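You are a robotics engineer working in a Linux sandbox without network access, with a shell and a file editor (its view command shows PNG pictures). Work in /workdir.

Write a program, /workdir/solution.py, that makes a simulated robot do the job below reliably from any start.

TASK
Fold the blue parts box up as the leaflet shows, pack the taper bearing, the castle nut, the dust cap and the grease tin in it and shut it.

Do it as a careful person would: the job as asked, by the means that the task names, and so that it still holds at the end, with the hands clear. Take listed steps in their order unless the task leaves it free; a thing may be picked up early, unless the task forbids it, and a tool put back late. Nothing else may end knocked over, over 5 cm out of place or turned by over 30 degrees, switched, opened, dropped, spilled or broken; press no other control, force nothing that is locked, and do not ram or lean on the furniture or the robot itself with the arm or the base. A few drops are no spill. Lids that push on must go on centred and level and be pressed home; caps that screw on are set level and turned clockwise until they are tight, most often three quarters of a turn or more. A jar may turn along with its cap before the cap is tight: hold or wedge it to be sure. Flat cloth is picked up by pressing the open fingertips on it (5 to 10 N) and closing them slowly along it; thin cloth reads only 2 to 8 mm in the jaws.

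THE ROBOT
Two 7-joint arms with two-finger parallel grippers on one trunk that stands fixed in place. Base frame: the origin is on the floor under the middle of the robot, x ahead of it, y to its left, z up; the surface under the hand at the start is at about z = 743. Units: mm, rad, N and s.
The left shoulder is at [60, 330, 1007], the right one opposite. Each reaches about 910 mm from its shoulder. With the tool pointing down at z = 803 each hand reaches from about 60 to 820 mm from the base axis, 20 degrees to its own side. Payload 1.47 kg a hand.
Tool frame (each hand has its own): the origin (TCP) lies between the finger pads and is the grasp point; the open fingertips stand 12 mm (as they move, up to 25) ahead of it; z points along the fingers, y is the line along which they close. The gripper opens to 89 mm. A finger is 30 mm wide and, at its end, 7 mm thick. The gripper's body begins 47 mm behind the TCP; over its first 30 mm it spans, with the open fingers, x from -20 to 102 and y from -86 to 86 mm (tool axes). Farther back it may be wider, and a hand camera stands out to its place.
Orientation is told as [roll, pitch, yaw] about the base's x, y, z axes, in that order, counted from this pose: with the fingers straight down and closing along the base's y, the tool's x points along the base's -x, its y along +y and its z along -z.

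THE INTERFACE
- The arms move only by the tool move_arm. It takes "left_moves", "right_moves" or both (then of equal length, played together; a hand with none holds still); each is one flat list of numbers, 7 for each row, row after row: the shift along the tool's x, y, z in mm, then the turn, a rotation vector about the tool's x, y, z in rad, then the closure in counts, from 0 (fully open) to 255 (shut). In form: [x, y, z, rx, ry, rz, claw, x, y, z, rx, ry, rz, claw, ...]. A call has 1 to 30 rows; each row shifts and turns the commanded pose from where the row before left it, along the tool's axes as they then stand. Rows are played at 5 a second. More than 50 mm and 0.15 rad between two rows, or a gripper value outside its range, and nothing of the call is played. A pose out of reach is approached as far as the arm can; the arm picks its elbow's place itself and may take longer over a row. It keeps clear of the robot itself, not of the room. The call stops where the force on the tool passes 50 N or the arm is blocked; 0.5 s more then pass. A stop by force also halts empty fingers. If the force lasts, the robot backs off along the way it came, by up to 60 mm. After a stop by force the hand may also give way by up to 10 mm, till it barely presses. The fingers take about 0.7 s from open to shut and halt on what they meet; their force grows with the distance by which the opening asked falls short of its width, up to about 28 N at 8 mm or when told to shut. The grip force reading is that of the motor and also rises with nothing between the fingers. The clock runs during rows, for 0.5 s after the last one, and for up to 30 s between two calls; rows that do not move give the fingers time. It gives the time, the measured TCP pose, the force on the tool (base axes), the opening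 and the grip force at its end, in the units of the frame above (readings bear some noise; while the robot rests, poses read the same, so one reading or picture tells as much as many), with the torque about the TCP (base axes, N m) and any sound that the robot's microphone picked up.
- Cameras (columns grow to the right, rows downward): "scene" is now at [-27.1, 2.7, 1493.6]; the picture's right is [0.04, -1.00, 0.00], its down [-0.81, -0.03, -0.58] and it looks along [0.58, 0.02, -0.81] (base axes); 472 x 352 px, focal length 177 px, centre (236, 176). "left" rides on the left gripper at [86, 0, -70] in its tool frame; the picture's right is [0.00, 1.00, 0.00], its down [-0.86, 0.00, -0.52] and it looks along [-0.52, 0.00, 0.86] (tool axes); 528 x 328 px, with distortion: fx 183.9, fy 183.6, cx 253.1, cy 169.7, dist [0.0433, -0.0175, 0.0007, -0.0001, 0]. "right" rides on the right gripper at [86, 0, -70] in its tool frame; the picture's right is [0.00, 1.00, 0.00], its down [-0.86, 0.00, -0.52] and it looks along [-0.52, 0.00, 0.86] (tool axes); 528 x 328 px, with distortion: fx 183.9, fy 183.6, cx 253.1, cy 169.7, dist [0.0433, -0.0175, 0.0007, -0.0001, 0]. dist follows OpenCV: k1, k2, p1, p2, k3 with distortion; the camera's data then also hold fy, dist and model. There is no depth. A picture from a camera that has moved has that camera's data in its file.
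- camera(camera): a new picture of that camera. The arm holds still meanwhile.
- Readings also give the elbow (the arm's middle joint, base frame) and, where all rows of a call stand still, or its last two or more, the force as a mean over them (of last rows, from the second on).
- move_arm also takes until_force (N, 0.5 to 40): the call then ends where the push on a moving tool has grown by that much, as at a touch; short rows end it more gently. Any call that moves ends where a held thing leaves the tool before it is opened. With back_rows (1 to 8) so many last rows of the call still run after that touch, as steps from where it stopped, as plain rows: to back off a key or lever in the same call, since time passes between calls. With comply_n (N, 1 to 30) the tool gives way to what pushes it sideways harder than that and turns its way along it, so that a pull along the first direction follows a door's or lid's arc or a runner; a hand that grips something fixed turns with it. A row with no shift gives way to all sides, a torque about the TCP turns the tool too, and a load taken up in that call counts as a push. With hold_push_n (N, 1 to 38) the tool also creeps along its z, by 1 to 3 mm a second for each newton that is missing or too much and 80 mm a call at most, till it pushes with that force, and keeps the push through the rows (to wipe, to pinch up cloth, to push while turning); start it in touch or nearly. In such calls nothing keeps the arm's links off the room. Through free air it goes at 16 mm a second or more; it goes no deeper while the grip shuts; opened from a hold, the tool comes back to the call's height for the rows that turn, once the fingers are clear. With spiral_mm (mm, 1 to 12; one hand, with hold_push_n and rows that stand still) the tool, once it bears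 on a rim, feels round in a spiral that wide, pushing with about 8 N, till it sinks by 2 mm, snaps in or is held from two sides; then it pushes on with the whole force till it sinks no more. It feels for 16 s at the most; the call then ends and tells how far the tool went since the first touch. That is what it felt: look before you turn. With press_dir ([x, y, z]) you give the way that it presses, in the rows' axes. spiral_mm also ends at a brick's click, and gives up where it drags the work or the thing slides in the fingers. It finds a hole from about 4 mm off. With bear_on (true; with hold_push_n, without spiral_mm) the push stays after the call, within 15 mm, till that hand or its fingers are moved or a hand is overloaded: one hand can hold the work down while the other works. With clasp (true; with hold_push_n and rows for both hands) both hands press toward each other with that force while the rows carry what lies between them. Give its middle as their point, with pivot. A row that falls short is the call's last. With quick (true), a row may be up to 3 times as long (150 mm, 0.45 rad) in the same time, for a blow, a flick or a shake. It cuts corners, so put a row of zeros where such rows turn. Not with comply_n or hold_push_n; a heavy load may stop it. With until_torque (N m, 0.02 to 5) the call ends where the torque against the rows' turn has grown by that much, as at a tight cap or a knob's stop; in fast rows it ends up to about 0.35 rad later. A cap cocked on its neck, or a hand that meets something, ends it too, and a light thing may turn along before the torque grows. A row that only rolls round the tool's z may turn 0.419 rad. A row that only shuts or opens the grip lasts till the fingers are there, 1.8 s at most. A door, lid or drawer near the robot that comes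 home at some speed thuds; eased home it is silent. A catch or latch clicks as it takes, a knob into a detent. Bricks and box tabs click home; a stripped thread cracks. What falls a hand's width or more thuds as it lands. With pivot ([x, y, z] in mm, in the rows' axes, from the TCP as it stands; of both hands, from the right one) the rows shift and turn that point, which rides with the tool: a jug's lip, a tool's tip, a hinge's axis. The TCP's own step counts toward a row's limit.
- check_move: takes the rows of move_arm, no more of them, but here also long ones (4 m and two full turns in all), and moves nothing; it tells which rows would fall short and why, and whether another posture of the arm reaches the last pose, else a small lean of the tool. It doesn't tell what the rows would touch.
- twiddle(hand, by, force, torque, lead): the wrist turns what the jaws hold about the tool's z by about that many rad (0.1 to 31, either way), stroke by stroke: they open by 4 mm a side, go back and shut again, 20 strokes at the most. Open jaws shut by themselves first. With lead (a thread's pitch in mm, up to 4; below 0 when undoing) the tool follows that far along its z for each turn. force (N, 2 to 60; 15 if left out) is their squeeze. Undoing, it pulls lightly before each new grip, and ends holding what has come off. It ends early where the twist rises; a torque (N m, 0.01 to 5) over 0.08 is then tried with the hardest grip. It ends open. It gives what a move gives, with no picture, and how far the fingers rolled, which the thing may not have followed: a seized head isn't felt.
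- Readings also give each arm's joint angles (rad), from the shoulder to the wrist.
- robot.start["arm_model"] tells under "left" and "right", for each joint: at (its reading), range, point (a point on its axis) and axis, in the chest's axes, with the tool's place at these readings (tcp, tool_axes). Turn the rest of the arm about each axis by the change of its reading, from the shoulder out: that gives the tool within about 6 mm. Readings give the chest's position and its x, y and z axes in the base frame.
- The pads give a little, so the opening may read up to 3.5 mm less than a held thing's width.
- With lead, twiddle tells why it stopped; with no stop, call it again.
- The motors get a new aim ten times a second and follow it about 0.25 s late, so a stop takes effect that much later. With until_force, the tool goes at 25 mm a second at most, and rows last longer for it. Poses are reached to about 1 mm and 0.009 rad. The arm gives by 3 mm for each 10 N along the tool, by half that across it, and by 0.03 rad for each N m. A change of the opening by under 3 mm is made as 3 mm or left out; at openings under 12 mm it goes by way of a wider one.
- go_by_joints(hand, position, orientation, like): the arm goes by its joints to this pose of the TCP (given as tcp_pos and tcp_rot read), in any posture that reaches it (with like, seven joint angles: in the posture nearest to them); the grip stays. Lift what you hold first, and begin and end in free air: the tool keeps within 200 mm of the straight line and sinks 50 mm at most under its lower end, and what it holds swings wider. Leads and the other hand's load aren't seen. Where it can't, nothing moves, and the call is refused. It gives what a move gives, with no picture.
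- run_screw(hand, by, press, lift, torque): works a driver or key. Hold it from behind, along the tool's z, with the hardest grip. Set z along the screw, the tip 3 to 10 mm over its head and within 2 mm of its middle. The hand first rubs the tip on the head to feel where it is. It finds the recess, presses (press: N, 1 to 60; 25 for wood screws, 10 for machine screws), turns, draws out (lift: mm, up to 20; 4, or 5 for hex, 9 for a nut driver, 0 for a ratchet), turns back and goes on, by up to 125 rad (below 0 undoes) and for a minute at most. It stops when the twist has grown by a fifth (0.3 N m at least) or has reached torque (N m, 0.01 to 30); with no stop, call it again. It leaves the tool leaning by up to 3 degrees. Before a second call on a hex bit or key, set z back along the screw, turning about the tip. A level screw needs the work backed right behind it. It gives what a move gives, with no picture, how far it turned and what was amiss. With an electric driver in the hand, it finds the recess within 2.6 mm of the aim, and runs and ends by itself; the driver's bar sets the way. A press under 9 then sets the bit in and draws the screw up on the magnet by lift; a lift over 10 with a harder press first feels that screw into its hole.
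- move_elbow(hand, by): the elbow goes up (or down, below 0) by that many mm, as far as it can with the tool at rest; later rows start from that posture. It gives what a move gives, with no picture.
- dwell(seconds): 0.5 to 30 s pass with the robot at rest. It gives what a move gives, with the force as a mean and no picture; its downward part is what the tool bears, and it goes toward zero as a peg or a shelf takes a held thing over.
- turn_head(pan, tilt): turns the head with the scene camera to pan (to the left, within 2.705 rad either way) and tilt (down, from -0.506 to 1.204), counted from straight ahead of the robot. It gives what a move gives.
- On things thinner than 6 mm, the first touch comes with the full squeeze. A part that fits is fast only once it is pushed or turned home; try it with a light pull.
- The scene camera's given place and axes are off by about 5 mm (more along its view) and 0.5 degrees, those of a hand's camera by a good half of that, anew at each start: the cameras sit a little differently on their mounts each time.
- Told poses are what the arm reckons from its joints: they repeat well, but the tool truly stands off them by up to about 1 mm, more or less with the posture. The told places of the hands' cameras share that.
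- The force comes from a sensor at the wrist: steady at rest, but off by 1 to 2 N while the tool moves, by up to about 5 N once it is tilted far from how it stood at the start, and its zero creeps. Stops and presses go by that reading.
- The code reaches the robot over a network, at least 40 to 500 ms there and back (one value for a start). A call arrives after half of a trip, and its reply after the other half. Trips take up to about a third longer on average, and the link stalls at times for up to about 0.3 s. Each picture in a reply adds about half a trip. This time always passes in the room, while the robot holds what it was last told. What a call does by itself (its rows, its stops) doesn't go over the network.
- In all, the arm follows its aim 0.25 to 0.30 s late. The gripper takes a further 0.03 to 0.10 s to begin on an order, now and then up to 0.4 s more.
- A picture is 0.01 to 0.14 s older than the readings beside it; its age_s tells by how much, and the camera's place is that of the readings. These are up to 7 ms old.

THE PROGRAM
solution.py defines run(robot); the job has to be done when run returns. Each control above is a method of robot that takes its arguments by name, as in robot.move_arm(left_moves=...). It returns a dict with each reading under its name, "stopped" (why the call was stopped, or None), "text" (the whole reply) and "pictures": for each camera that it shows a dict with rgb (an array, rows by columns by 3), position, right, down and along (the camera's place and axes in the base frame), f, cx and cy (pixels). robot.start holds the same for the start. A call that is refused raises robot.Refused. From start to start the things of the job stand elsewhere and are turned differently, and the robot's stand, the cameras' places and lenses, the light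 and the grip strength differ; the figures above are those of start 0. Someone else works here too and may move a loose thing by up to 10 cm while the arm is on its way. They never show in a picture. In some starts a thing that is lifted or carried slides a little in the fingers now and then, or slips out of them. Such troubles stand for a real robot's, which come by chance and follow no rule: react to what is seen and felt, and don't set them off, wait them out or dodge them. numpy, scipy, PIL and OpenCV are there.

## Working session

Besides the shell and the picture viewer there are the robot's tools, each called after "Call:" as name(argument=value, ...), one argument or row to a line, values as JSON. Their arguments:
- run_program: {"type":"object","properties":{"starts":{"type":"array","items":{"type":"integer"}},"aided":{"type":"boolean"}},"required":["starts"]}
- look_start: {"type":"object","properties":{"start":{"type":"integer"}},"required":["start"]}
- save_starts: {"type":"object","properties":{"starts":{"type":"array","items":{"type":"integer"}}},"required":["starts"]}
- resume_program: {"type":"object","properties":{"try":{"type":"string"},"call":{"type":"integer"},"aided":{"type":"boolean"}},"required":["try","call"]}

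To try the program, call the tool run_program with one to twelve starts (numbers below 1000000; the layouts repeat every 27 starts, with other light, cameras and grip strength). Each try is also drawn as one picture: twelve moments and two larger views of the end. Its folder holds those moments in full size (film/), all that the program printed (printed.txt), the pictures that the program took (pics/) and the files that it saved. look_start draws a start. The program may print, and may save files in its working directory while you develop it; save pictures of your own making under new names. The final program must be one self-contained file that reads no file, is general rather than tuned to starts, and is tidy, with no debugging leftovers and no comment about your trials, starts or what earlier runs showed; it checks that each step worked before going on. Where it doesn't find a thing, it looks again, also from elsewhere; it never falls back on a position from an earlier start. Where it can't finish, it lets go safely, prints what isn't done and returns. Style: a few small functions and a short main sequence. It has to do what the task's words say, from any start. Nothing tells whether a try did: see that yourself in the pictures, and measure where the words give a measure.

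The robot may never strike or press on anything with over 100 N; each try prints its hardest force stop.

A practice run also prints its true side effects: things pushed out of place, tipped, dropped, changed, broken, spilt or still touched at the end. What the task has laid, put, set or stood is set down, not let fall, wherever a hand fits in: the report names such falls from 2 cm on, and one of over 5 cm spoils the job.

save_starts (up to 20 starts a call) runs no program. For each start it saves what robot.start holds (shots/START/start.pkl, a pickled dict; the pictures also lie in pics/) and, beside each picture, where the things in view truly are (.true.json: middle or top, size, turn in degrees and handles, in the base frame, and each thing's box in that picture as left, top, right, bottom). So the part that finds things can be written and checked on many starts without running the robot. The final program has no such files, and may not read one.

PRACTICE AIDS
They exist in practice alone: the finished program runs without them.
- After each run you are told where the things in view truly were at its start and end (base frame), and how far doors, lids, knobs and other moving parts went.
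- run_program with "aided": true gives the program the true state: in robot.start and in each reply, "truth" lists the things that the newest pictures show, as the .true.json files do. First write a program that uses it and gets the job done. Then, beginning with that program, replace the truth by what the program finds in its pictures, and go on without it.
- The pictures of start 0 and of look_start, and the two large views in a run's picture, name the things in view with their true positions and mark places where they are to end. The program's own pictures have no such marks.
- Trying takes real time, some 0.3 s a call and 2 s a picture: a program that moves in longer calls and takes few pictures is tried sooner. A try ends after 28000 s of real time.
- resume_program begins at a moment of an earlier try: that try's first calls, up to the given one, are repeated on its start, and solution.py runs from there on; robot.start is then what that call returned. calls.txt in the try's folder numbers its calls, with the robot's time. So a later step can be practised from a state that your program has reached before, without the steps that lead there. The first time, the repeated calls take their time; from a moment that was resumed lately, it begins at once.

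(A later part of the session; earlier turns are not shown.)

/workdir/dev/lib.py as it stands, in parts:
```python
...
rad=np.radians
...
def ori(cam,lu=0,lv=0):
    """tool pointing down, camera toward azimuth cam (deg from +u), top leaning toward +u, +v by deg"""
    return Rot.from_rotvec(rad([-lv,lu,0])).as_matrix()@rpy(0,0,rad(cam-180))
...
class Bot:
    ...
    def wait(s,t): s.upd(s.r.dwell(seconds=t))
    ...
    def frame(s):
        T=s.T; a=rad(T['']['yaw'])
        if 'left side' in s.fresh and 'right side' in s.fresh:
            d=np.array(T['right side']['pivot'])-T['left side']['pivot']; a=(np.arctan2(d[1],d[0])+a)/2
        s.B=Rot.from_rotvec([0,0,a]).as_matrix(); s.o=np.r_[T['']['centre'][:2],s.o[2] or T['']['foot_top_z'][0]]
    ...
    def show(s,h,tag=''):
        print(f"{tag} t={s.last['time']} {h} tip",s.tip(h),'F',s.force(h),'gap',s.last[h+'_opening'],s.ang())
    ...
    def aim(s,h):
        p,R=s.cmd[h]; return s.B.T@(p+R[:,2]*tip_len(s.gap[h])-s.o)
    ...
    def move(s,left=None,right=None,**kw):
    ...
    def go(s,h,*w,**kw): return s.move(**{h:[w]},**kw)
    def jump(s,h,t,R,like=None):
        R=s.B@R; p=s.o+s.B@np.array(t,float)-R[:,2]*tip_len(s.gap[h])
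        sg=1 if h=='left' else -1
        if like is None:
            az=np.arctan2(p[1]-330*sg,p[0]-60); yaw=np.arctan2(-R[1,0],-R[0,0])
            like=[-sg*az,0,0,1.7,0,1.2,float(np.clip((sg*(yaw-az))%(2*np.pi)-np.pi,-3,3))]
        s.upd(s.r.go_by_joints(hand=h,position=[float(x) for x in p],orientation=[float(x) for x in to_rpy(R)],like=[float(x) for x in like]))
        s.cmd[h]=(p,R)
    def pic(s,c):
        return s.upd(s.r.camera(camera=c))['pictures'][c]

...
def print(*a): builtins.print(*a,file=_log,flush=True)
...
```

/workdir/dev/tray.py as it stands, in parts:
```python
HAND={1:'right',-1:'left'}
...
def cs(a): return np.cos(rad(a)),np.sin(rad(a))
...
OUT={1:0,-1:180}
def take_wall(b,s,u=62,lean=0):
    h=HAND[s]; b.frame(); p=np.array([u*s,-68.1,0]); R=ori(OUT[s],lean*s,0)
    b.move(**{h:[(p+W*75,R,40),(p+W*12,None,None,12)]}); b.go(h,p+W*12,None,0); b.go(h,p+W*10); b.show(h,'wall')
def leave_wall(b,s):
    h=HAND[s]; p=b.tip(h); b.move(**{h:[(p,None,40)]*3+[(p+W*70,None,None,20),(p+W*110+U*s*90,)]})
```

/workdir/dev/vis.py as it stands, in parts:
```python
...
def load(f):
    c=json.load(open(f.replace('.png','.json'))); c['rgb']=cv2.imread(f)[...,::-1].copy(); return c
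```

View /workdir/dev/m.png

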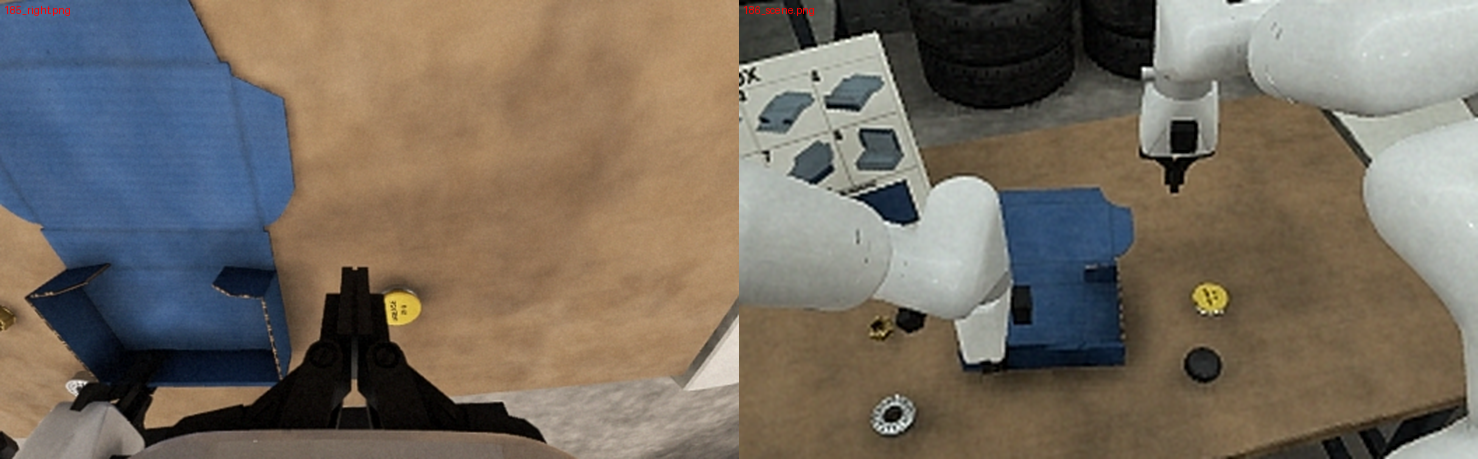

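```bash
cd /workdir && tail -1 runs/025_start6/calls.txt; cat >> dev/tray.py <<'EOF'
def rot(axis,a): return Rot.from_rotvec(np.array(axis,float)*rad(a)).as_matrix()
def swing(p,R,c,axis,angles):
    c=np.array(c,float); return [(c+rot(axis,a)@(p-c),rot(axis,a)@R) for a in angles]
BACK=np.array([0,71.5,1.5])
def lidpt(u,r,a): return BACK+U*u+r*(V*cs(a)[0]+W*cs(a)[1])
def raise_lid(b,s=1):
    h,o=HAND[s],HAND[-s]; b.frame(); p=b.aim(o); Ro=b.B.T@b.cmd[o][1]; c=[0,-73,0]
    R=ori(OUT[-s],35*s,0)
    b.move(**{o:swing(p,Ro,c,U,np.linspace(0,17,10)),h:[([185*s,175,90],R,0)]}); b.show(o,'tilted')
    b.move(**{h:[([170*s,175,36],None,None,12),([133*s,175,36],None,None,6)]}); b.show(h,'under'); b.pic(h); b.pic('scene')
    Q=lambda a:lidpt(133*s,120,a)-W*35*cs(a)[0]+V*13.5*cs(a)[1]
    p0=b.aim(h)
    b.move(**{o:swing(p,Ro,c,U,np.linspace(17,0,12)),h:[(p0+(Q(45)-p0)*k,) for k in np.linspace(0,1,12)]}); b.show(h,'down'); b.show(o)
    b.move(**{h:[(Q(a),) for a in np.linspace(45,102,14)]}); b.show(h,'up'); b.wait(5); b.pic(h); b.pic('scene'); b.show(o)
    b.move(**{h:[(Q(a),) for a in np.linspace(102,45,10)]+[(Q(45)+U*s*45,None,None,10)]}); b.pic('scene'); b.show(h,'rest')
def wing(b,s,top=115):
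    h=HAND[s]; b.frame(); R=ori(OUT[-s],30*s,0)
    p=lidpt(124*s,130,88)
    b.move(**{h:[([175*s,150,105],R,88)]*4+[([128*s,150,100],None,None,10)]}); b.show(h,'catch')
    b.move(**{h:[(p-V*38,None,None,8)]}); b.show(h,'upright')
    b.move(**{h:[(p-V*g*.43,None,g) for g in (75,60,45,30,15,0,0,0)]}); b.show(h,'pinch'); b.pic(h)
    c=lidpt(102*s,0,88); ax=-s*(lidpt(0,1,88)-BACK)
    b.move(**{h:swing(p,R,c,ax,np.linspace(0,70,11))}); b.show(h,'70')
    b.move(**{h:swing(p,R,c,ax,np.linspace(75,top,8))}); b.wait(5); b.pic(h); b.show(h,'top')
    b.move(**{h:swing(p,R,c,ax,np.linspace(top,70,8))}); b.show(h,'back')
    q=b.aim(h); z=b.B.T@b.cmd[h][1][:,2]
    b.move(**{h:[(q,None,22)]*4+[(q-z*60,None,None,12)]}); b.pic(h); b.pic('scene'); b.show(h,'free')
EOF
cat > dev/e9.py <<'EOF'
def run(robot):
    b=Bot(robot); b.frame(); b.gap['left']=0
    raise_lid(b); wing(b,1)
EOF
cat dev/lib.py dev/tray.py dev/e9.py > solution.py
cat > dev/LL <<'EOF'
#!/bin/bash
/workdir/dev/L | cut -c1-260 | sed -E 's/ (LFE|RFE|LS|RS|FW|IW|WT)=[-0-9.]+//g'
EOF
chmod +x dev/LL
python3 - <<'EOF'
import pickle,numpy as np
P=pickle.load(open('/workdir/dev/poses.pkl','rb'))
print(' '.join(f"{k}:({o[0]:.0f},{o[1]:.0f},{np.degrees(np.arctan2(v[1],v[0])):.0f})" for k,(o,u,v) in P.items()))
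EOF
```

```text
148 293.5 s camera
0:(503,15,23) 1:(558,178,11) 2:(585,-35,-39) 3:(556,-136,-1) 4:(573,79,-14) 5:(549,29,-154) 6:(552,0,-3) 7:(494,-93,-20) 8:(482,49,-24) 9:(524,79,-35) 10:(457,-6,8) 11:(568,88,18) 12:(473,-176,-1) 13:(515,3,-20) 14:(540,-53,-20) 15:(553,82,24) 16:(574,-78,-29) 17:(589,-101,-1) 18:(524,-83,5) 19:(488,148,0) 20:(584,-159,-4) 21:(523,94,-23) 22:(574,-116,-36) 23:(462,64,-37) 24:(550,-168,-5) 25:(600,6,-31) 26:(450,-141,12)
```

Call:
resume_program(
  try="runs/025_start6",
  call=148,
  aided=true,
)

```text
start 6: the program ran to its end; ended at 340 s after 23 calls; force stops 0; side effects: kit box front is still touched; kit box inner is still touched; picture: runs/026_start6/film.png
truly, at the start (base frame, mm): blue parts box middle [552.0, 0.0, 750.0], turned -93.0 degrees; taper bearing middle [421.0, 198.0, 757.0], turned -180.0 degrees; blue parts box inside top [554.0, 0.0, 752.0], turned -93.0 degrees; castle nut middle [563.0, 228.0, 758.0], turned -102.0 degrees; dust cap middle [440.0, -204.0, 758.0], turned 78.0 degrees; grease tin middle [543.0, -240.0, 758.0], turned 5.0 degrees; blue parts box left front ear middle [463.0, 133.0, 750.0], turned to -0.0 degrees (shut 90.0, open 0.0); blue parts box left side middle [558.0, 128.0, 750.0], turned to 0.0 degrees (shut 90.0, open 0.0); blue parts box wall top middle [434.0, 6.0, 750.0], turned to -0.0 degrees (shut 90.0, open 0.0); blue parts box inner wall middle [409.0, 8.0, 750.0], turned to 0.0 degrees (shut 90.0, open 0.0); blue parts box front wall middle [459.0, 5.0, 750.0], turned to -0.0 degrees (shut 90.0, open 0.0); blue parts box left back ear middle [651.0, 124.0, 750.0], turned to 0.0 degrees (shut 90.0, open 0.0); blue parts box right front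 ear middle [450.0, -123.0, 750.0], turned to -0.0 degrees (shut 90.0, open 0.0); blue parts box right side middle [545.0, -128.0, 750.0], turned to 0.0 degrees (shut 90.0, open 0.0); blue parts box back wall middle [645.0, -4.0, 750.0], turned to -0.0 degrees (shut 90.0, open 0.0); blue parts box left lid wing middle [742.0, 109.0, 750.0], turned to 0.0 degrees (shut 90.0, open 0.0)
truly, at the end (base frame, mm): blue parts box middle [541.0, 0.0, 750.0], turned -96.0 degrees; taper bearing middle [421.0, 198.0, 757.0], turned -180.0 degrees; blue parts box inside top [542.0, 0.0, 752.0], turned -96.0 degrees; castle nut middle [563.0, 228.0, 758.0], turned -102.0 degrees; dust cap middle [440.0, -204.0, 758.0], turned 78.0 degrees; grease tin middle [543.0, -240.0, 758.0], turned 5.0 degrees; blue parts box wall top middle [473.0, 7.0, 793.0], turned to 91.0 degrees (shut 90.0, open 0.0); blue parts box inner wall middle [476.0, 7.0, 772.0], turned to 89.7 degrees (shut 90.0, open 0.0); blue parts box front wall middle [469.0, 7.0, 772.0], turned to 89.6 degrees (shut 90.0, open 0.0); blue parts box left side middle [551.0, 107.0, 772.0], turned to 89.3 degrees (shut 90.0, open 0.0); blue parts box left back ear middle [619.0, 76.0, 772.0], turned to 85.0 degrees (shut 90.0, open 0.0); blue parts box back wall middle [628.0, -8.0, 765.0], turned to 41.6 degrees (shut 90.0, open 0.0); blue parts box right lid wing middle [675.0, -122.0, 836.0], turned to 65.5 degrees (shut 90.0, open 0.0); blue parts box right side middle [530.0, -105.0, 772.0], turned to 90.4 degrees (shut 90.0, open 0.0); blue parts box right back ear middle [602.0, -88.0, 772.0], turned to 86.4 degrees (shut 90.0, open 0.0); blue parts box lid middle [693.0, -15.0, 823.0], turned to -0.0 degrees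 (shut 90.0, open 0.0)
truly, parts that move: blue parts box left front ear turns from 90 (shut) to 0 (open) degrees: -0 at the start, -0 to -0 on the way, -0 at the end; blue parts box left side turns from 90 (shut) to 0 (open) degrees: 0 at the start, 0 to 90.5 on the way, 89.3 at the end; blue parts box wall top turns from 90 (shut) to 0 (open) degrees: -0 at the start, -0 to 92.3 on the way, 91 at the end; blue parts box inner wall turns from 90 (shut) to 0 (open) degrees: 0 at the start, 0 to 101.5 on the way, 89.7 at the end; blue parts box front wall turns from 90 (shut) to 0 (open) degrees: -0 at the start, -0 to 90.6 on the way, 89.6 at the end; blue parts box left back ear turns from 90 (shut) to 0 (open) degrees: 0 at the start, -41.6 to 138.1 on the way, 85 at the end; blue parts box right front ear turns from 90 (shut) to 0 (open) degrees: -0 at the start, -0 to 89.6 on the way, 89.6 at the end; blue parts box right side turns from 90 (shut) to 0 (open) degrees: 0 at the start, 0 to 90.5 on the way, 90.4 at the end
```

```bash
cd /workdir && dev/LL; dev/M 9 1.0
```

```text
runs/026_start6
tilted t=296.6 left tip [-62.5 -72.5  10.8] F [0.2 0.9 2.9] gap 9.6 BW=-0.8 LBE=79.8 RBE=84.0 box [-0.6 -4.1 22. ] -96 17
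under t=300.4 right tip [133.9 174.3  35.7] F [0.9 0.1 0.8] gap 0.0 BW=-0.8 LBE=79.7 RBE=84.0 box [-0.6 -4.1 22. ] -96 17
down t=303.6 right tip [133.3 165.9  60.6] F [ 2.8  0.6 -2.3] gap 0.0 BW=24.9 LBE=81.1 lid=12.0 RBE=84.1 RLW=9.2 box [-2.2  1.8  8. ] -95 4
 t=303.6 left tip [-62.7 -68.2  11.7] F [-2.1 -0.6  3.7] gap 9.9 BW=24.9 LBE=81.1 lid=12.0 RBE=84.1 RLW=9.2 box [-2.2  1.8  8. ] -95 4
up t=307.0 right tip [133.3  60.4 125.7] F [ 2.9  1.5 -0.2] gap 0.0 BW=90.6 LBE=90.0 lid=8.4 RBE=90.0 RLW=3.9 box [-0.9 -1.1  5. ] -96 2
 t=312.5 left tip [-62.8 -69.7  11.4] F [-2.2 -1.2  4.7] gap 9.6 BW=90.6 LBE=90.0 lid=8.4 RBE=90.0 RLW=3.9 box [-0.9 -1.1  5. ] -96 2
rest t=316.2 right tip [177.7 165.9  61.6] F [ 0.8 -0.   0.9] gap 0.0 BW=44.2 LBE=85.4 lid=0.5 RBE=86.6 RLW=1.5 box [-1.9 -1.2  1. ] -95 0
catch t=318.9 right tip [127.5 150.5  99.2] F [0.9 0.2 0.7] gap 87.6 BW=44.1 LBE=85.4 lid=0.5 RBE=86.6 RLW=1.5 box [1.  0.1 1. ] -96 0
upright t=322.5 right tip [124.   37.2 131. ] F [0.9 0.8 0.7] gap 87.6 LBE=88.9 lid=4.8 RBE=89.1 RLW=1.5 box [ 1.1 -0.9  2. ] -96 0
pinch t=324.7 right tip [124.   75.3 131.5] F [ 0.2 -0.4  0.7] gap 2.7 LBE=89.0 lid=5.3 RBE=89.2 RLW=-0.6 box [ 1.1 -0.9  2. ] -96 0
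70 t=327.6 right tip [110.2  56.7 132.9] F [3.3 1.8 0.8] gap 3.3 LBE=89.1 lid=3.9 RBE=89.2 RLW=68.7 box [ 2.1 -0.8  2. ] -96 1
top t=335.3 right tip [ 94.2  57.5 133.4] F [2.7 1.6 0.2] gap 3.3 LBE=89.2 lid=2.7 RBE=89.3 RLW=113.6 box [ 1.1 -0.9  2. ] -96 1
back t=337.6 right tip [108.6  55.4 133.5] F [1.8 1.7 1.2] gap 3.3 LBE=89.3 lid=1.8 RBE=89.4 RLW=69.3 box [ 1.1 -0.9  2. ] -96 1
free t=340.1 right tip [117.5  28.1 184.9] F [0.7 0.1 0.4] gap 21.9 BW=41.6 LBE=85.0 RBE=86.4 RLW=65.5 box [1.  0.1 1. ] -96 0
```

View /workdir/dev/m.png

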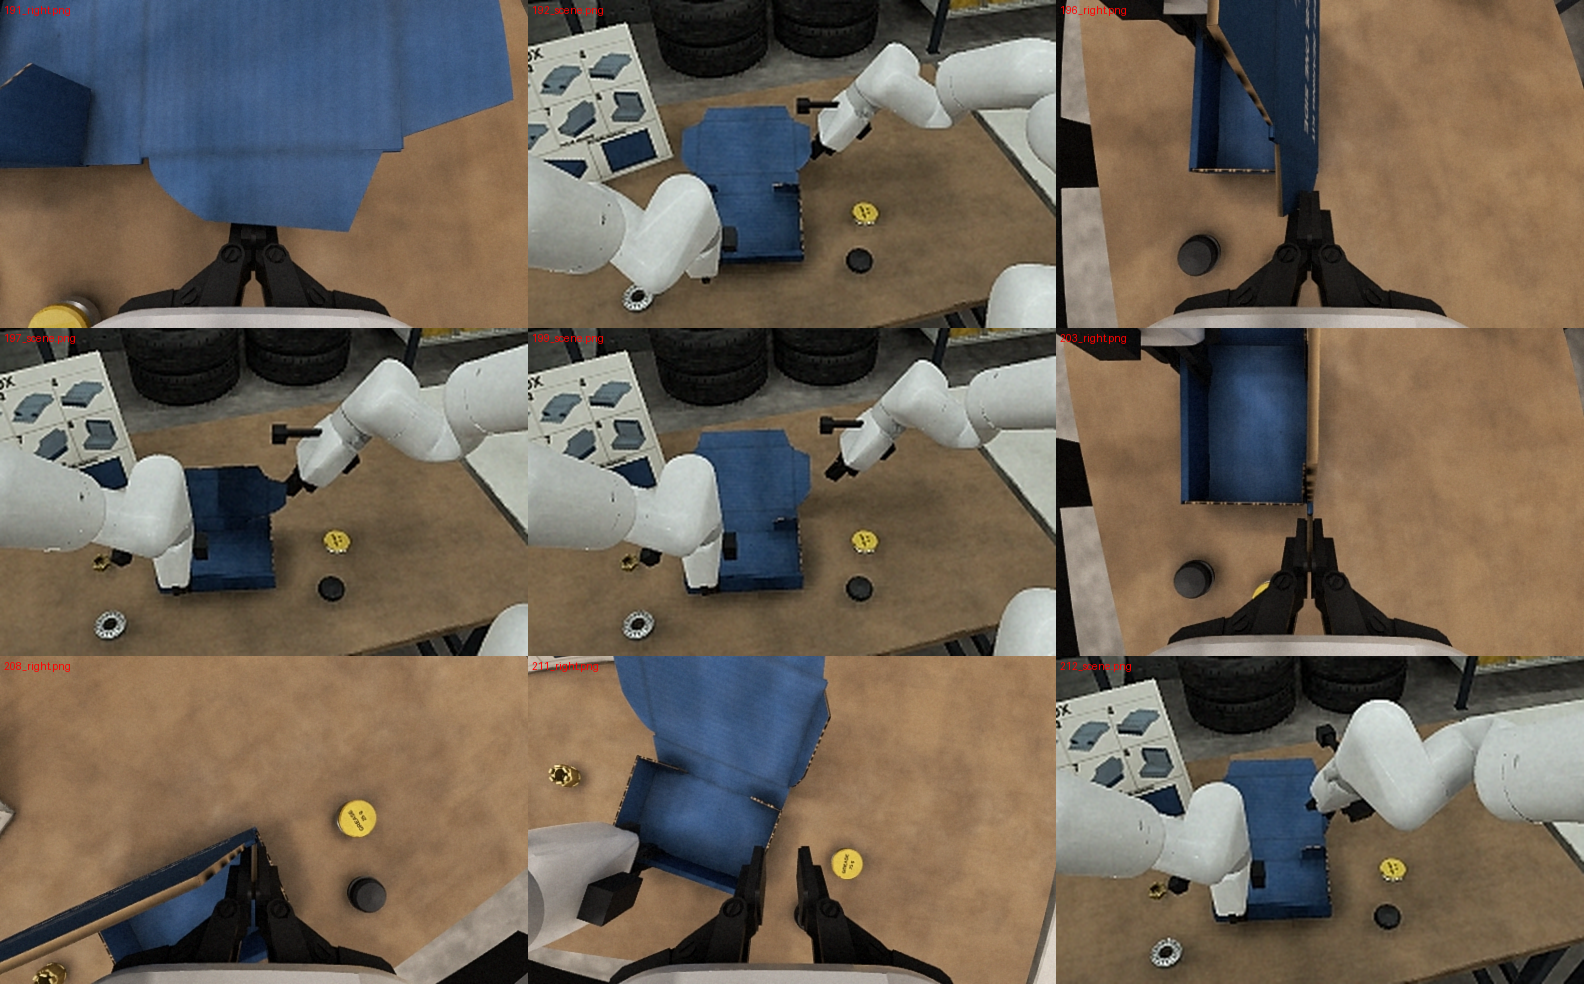

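```bash
cd /workdir && python3 - <<'EOF'
s=open('dev/tray.py').read()
s=s[:s.index("def raise_lid")]+'''def raise_lid(b,s=1):
    h,o=HAND[s],HAND[-s]; b.frame(); p=b.aim(o); Ro=b.B.T@b.cmd[o][1]; c=[0,-73,0]
    R=ori(OUT[-s],35*s,0)
    b.move(**{o:swing(p,Ro,c,U,np.linspace(0,17,10)),h:[([185*s,135,90],R,88)]}); b.show(o,'tilted')
    b.move(**{h:[([170*s,135,36],None,None,12),([130*s,135,36],None,None,6)]}); b.show(h,'under'); b.pic(h)
    Q=lambda a:lidpt(130*s,125,a)-W*40*cs(a)[0]-V*43
    p0=b.aim(h)
    b.move(**{o:swing(p,Ro,c,U,np.linspace(17,-1,12)),h:[(p0+(Q(45)-p0)*k,) for k in np.linspace(0,1,12)]}); b.show(h,'down'); b.show(o)
    b.move(**{h:[(Q(a),) for a in np.linspace(45,100,14)]}); b.show(h,'up'); b.wait(3)
def take_wing(b,s):
    h=HAND[s]; R=ori(OUT[-s],30*s,0); p=lidpt(124*s,130,89); g0=b.gap[h]
    b.move(**{h:[(p-V*g*.47,R,g) for g in (g0*.85,g0*.7,g0*.5,g0*.3,g0*.15,0,0,0)]}); b.show(h,'pinch')
def fold_wing(b,s,top=118):
    h=HAND[s]; R=ori(OUT[-s],30*s,0); p=lidpt(124*s,130,89)
    c=lidpt(102*s,0,89); ax=-s*(lidpt(0,1,89)-BACK)
    b.move(**{h:swing(p,R,c,ax,np.linspace(0,top,18))}); b.wait(5); b.show(h,'top')
    b.move(**{h:swing(p,R,c,ax,np.linspace(top,68,8))}); b.show(h,'back')
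def reach_in(b,h,p,R,gap=50):
    b.move(**{h:[(p-R[:,2]*70,R,gap),(p,None,None,12)]}); b.go(h,p,None,0); b.show(h,'took')
def draw_out(b,h,gap=22):
    q=b.aim(h); z=b.B.T@b.cmd[h][1][:,2]
    b.move(**{h:[(q,None,gap)]*4+[(q-z*60,None,None,12)]})
def flaps(b):
    take_wing(b,1); fold_wing(b,1)
    leave_wall(b,-1); b.jump('left',[-170,60,210],ori(0,-30,0)); reach_in(b,'left',lidpt(-124,130,89),ori(0,-30,0)); b.pic('left')
    draw_out(b,'right'); b.go('right',[170,0,200]); b.jump('right',[120,-68,150],ori(0)); take_wall(b,1)
    fold_wing(b,-1)
    leave_wall(b,1); b.go('right',[120,-20,260]); p=lidpt(55,188,89); R=ori(0,0,1); reach_in(b,'right',p,R); b.pic('right'); b.pic('scene')
    draw_out(b,'left'); b.go('left',[-170,0,200]); b.jump('left',[-130,-68,150],ori(180,-15,0)); take_wall(b,-1,70,15)
    def T(a,t):
        q,S=swing(p,R,lidpt(0,176.1,89),U,[t])[0]
        return swing(q,S,BACK,U,[a-89])[0]
    for k0,k1 in ((0,.5),(.5,.8),(.8,1)):
        b.move(right=[T(89-54*k,132*k) for k in np.linspace(k0,k1,9)]); b.pic('scene'); b.show('right','tuck')
    b.wait(5); b.pic('right')
    b.move(right=[T(35+7*k,132-55*k) for k in np.linspace(0,1,9)]); draw_out(b,'right'); b.pic('right'); b.pic('scene'); b.show('right','free')
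'''
open('dev/tray.py','w').write(s)
EOF
cat > dev/e9.py <<'EOF'
def run(robot):
    b=Bot(robot); b.frame(); b.gap['left']=0
    raise_lid(b); flaps(b)
EOF
cat dev/lib.py dev/tray.py dev/e9.py > solution.py
```

```text
(no output)
```

Call:
resume_program(
  try="runs/025_start6",
  call=148,
  aided=true,
)

```text
start 6: the program ran to its end; ended at 400 s after 48 calls; force stops 0; side effects: kit box front is still touched; kit box inner is still touched; picture: runs/027_start6/film.png
truly, at the start (base frame, mm): blue parts box middle [552.0, 0.0, 750.0], turned -93.0 degrees; taper bearing middle [421.0, 198.0, 757.0], turned -180.0 degrees; blue parts box inside top [554.0, 0.0, 752.0], turned -93.0 degrees; castle nut middle [563.0, 228.0, 758.0], turned -102.0 degrees; dust cap middle [440.0, -204.0, 758.0], turned 78.0 degrees; grease tin middle [543.0, -240.0, 758.0], turned 5.0 degrees; blue parts box left front ear middle [463.0, 133.0, 750.0], turned to -0.0 degrees (shut 90.0, open 0.0); blue parts box left side middle [558.0, 128.0, 750.0], turned to 0.0 degrees (shut 90.0, open 0.0); blue parts box wall top middle [434.0, 6.0, 750.0], turned to -0.0 degrees (shut 90.0, open 0.0); blue parts box inner wall middle [409.0, 8.0, 750.0], turned to 0.0 degrees (shut 90.0, open 0.0); blue parts box front wall middle [459.0, 5.0, 750.0], turned to -0.0 degrees (shut 90.0, open 0.0); blue parts box left back ear middle [651.0, 124.0, 750.0], turned to 0.0 degrees (shut 90.0, open 0.0); blue parts box right front ear middle [450.0, -123.0, 750.0], turned to -0.0 degrees (shut 90.0, open 0.0); blue parts box right side middle [545.0, -128.0, 750.0], turned to 0.0 degrees (shut 90.0, open 0.0); blue parts box back wall middle [645.0, -4.0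, 750.0], turned to -0.0 degrees (shut 90.0, open 0.0); blue parts box left lid wing middle [742.0, 109.0, 750.0], turned to 0.0 degrees (shut 90.0, open 0.0)
truly, at the end (base frame, mm): blue parts box middle [522.0, -4.0, 750.0], turned -96.0 degrees; taper bearing middle [421.0, 198.0, 757.0], turned -180.0 degrees; blue parts box inside top [524.0, -4.0, 752.0], turned -96.0 degrees; castle nut middle [563.0, 228.0, 758.0], turned -102.0 degrees; dust cap middle [440.0, -204.0, 758.0], turned 78.0 degrees; grease tin middle [543.0, -240.0, 758.0], turned 5.0 degrees; blue parts box left front ear middle [463.0, 83.0, 772.0], turned to 89.5 degrees (shut 90.0, open 0.0); blue parts box left side middle [534.0, 102.0, 772.0], turned to 89.3 degrees (shut 90.0, open 0.0); blue parts box wall top middle [454.0, 4.0, 793.0], turned to 88.8 degrees (shut 90.0, open 0.0); blue parts box inner wall middle [457.0, 3.0, 772.0], turned to 91.9 degrees (shut 90.0, open 0.0); blue parts box front wall middle [451.0, 4.0, 772.0], turned to 89.5 degrees (shut 90.0, open 0.0); blue parts box lid flap middle [717.0, -25.0, 881.0], turned to 76.8 degrees (shut 90.0, open 0.0); blue parts box right lid wing middle [656.0, -127.0, 835.0], turned to 67.4 degrees (shut 90.0, open 0.0); blue parts box left back ear middle [601.0, 70.0, 772.0], turned to 84.9 degrees (shut 90.0, open 0.0); blue parts box lid middle [676.0, -21.0, 822.0], turned to 0.3 degrees (shut 90.0, open 0.0); blue parts box back wall middle [610.0, -13.0, 764.0], turned to 40.8 degrees (shut 90.0, open 0.0)
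truly, parts that move: blue parts box left front ear turns from 90 (shut) to 0 (open) degrees: -0 at the start, -0 to 90 on the way, 89.5 at the end; blue parts box left side turns from 90 (shut) to 0 (open) degrees: 0 at the start, 0 to 90.5 on the way, 89.3 at the end; blue parts box wall top turns from 90 (shut) to 0 (open) degrees: -0 at the start, -0 to 91.1 on the way, 88.8 at the end; blue parts box inner wall turns from 90 (shut) to 0 (open) degrees: 0 at the start, 0 to 91.9 on the way, 91.9 at the end; blue parts box front wall turns from 90 (shut) to 0 (open) degrees: -0 at the start, -0 to 90.6 on the way, 89.5 at the end; blue parts box left back ear turns from 90 (shut) to 0 (open) degrees: 0 at the start, 0 to 90 on the way, 84.9 at the end; blue parts box right front ear turns from 90 (shut) to 0 (open) degrees: -0 at the start, -0 to 90 on the way, 89.6 at the end; blue parts box right side turns from 90 (shut) to 0 (open) degrees: 0 at the start, 0 to 90.5 on the way, 90.4 at the end
```

```bash
cd /workdir && dev/LL; dev/M 9 1.0
```

```text
runs/027_start6
tilted t=296.5 left tip [-62.6 -72.8  11. ] F [-0.4 -0.2  4.7] gap 9.6 BW=-0.9 LBE=79.8 RBE=84.0 box [-0.5 -5.1 22. ] -96 17
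under t=299.6 right tip [129.3 134.5  35.8] F [1.  0.  0.8] gap 87.9 BW=-0.9 LBE=79.7 RBE=84.0 box [-0.5 -5.1 22. ] -96 17
down t=302.7 right tip [130.5 116.8  60.1] F [ 2.2  0.7 -2.2] gap 87.9 LBE=81.5 RBE=84.4 RLW=9.2 box [-1.2  1.9  7. ] -95 3
 t=302.7 left tip [-62.1 -67.6  11.8] F [-1.6 -1.6  3.5] gap 9.9 LBE=81.5 RBE=84.4 RLW=9.2 box [-1.2  1.9  7. ] -95 3
up t=306.1 right tip [130.9   7.9 130.6] F [1.4 1.5 0.6] gap 88.5 LBE=90.0 RBE=90.0 RLW=3.8 box [ 1.2 -1.9  2. ] -97 1
pinch t=311.9 right tip [124.   73.7 130.5] F [0.6 0.3 0.9] gap 2.7 LBE=89.1 lid=4.9 RBE=89.2 RLW=-0.7 box [ 0.2 -2.   1. ] -96 0
top t=321.6 right tip [ 91.9  55.5 131.4] F [2.8 1.6 1.5] gap 3.3 lid=5.0 RBE=89.2 RLW=116.9 box [ 0.2 -2.   2. ] -96 0
back t=324.6 right tip [110.6  54.7 131.2] F [-0.1  0.3  1. ] gap 3.3 lid=4.1 RBE=89.2 RLW=67.0 box [ 0.2 -2.   1. ] -96 0
took t=336.2 left tip [-124.2   73.9  131.1] F [1.6 2.  0.5] gap 2.7 BW=81.8 LBE=88.9 lid=7.3 RBE=89.0 RLW=67.7 box [ 1.5 -4.9  2. ] -96 0
wall t=348.2 right tip [ 61.7 -67.3  11. ] F [ 1.3 -0.9  3.2] gap 9.6 LBE=88.9 lid=7.3 RBE=89.1 box [-0.1  1.   1. ] -96 0
top t=358.1 left tip [-92.9  55.5 132.4] F [-2.4  1.4 -0.2] gap 3.3 LBE=89.2 LLW=117.1 lid=3.7 RBE=89.3 box [0. 0. 2.] -96 0
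back t=360.3 left tip [-109.6   55.   132.7] F [-1.5  2.6  0.9] gap 3.3 LBE=89.3 LLW=68.5 lid=2.8 box [0.9 1.1 2. ] -96 0
took t=369.6 right tip [ 55.3  75.  188.9] F [0.2 0.5 0.6] gap 3.3 BW=82.0 LBE=88.9 LLW=68.2 lid=7.0 RBE=89.1 RLW=67.5 box [ 1.5 -4.9  2. ] -96 0
wall t=381.1 left tip [-70.2 -67.3  11.3] F [-0.6  0.4  1.7] gap 9.6 LBE=88.6 LLW=67.6 lid=6.5 LF=2.9 RLW=67.5 box [-0.1  1.   2. ] -96 0
tuck t=383.4 right tip [ 54.5 146.8 167. ] F [-0.2  0.3  2.2] gap 3.3 BW=58.1 LBE=86.9 lid=5.9 LF=63.2 RLW=67.5 box [2.  0.2 1. ] -96 0
tuck t=386.0 right tip [ 54.4 183.7 133.3] F [0.7 0.2 1. ] gap 3.3 LBE=85.3 lid=3.2 LF=104.3 RBE=86.5 RLW=67.5 box [1.  0.1 1. ] -96 0
tuck t=388.6 right tip [ 54.4 204.2 104.7] F [ 0.2 -0.5  0.4] gap 3.3 BW=33.8 LBE=83.8 lid=1.5 LF=131.2 RLW=67.5 box [1.  0.1 1. ] -96 0
free t=399.5 right tip [ 54.7 167.  181.5] F [0.9 0.1 0.4] gap 21.9 BW=40.8 LBE=84.9 LF=76.8 RLW=67.4 box [1.  0.1 1. ] -96 0
```

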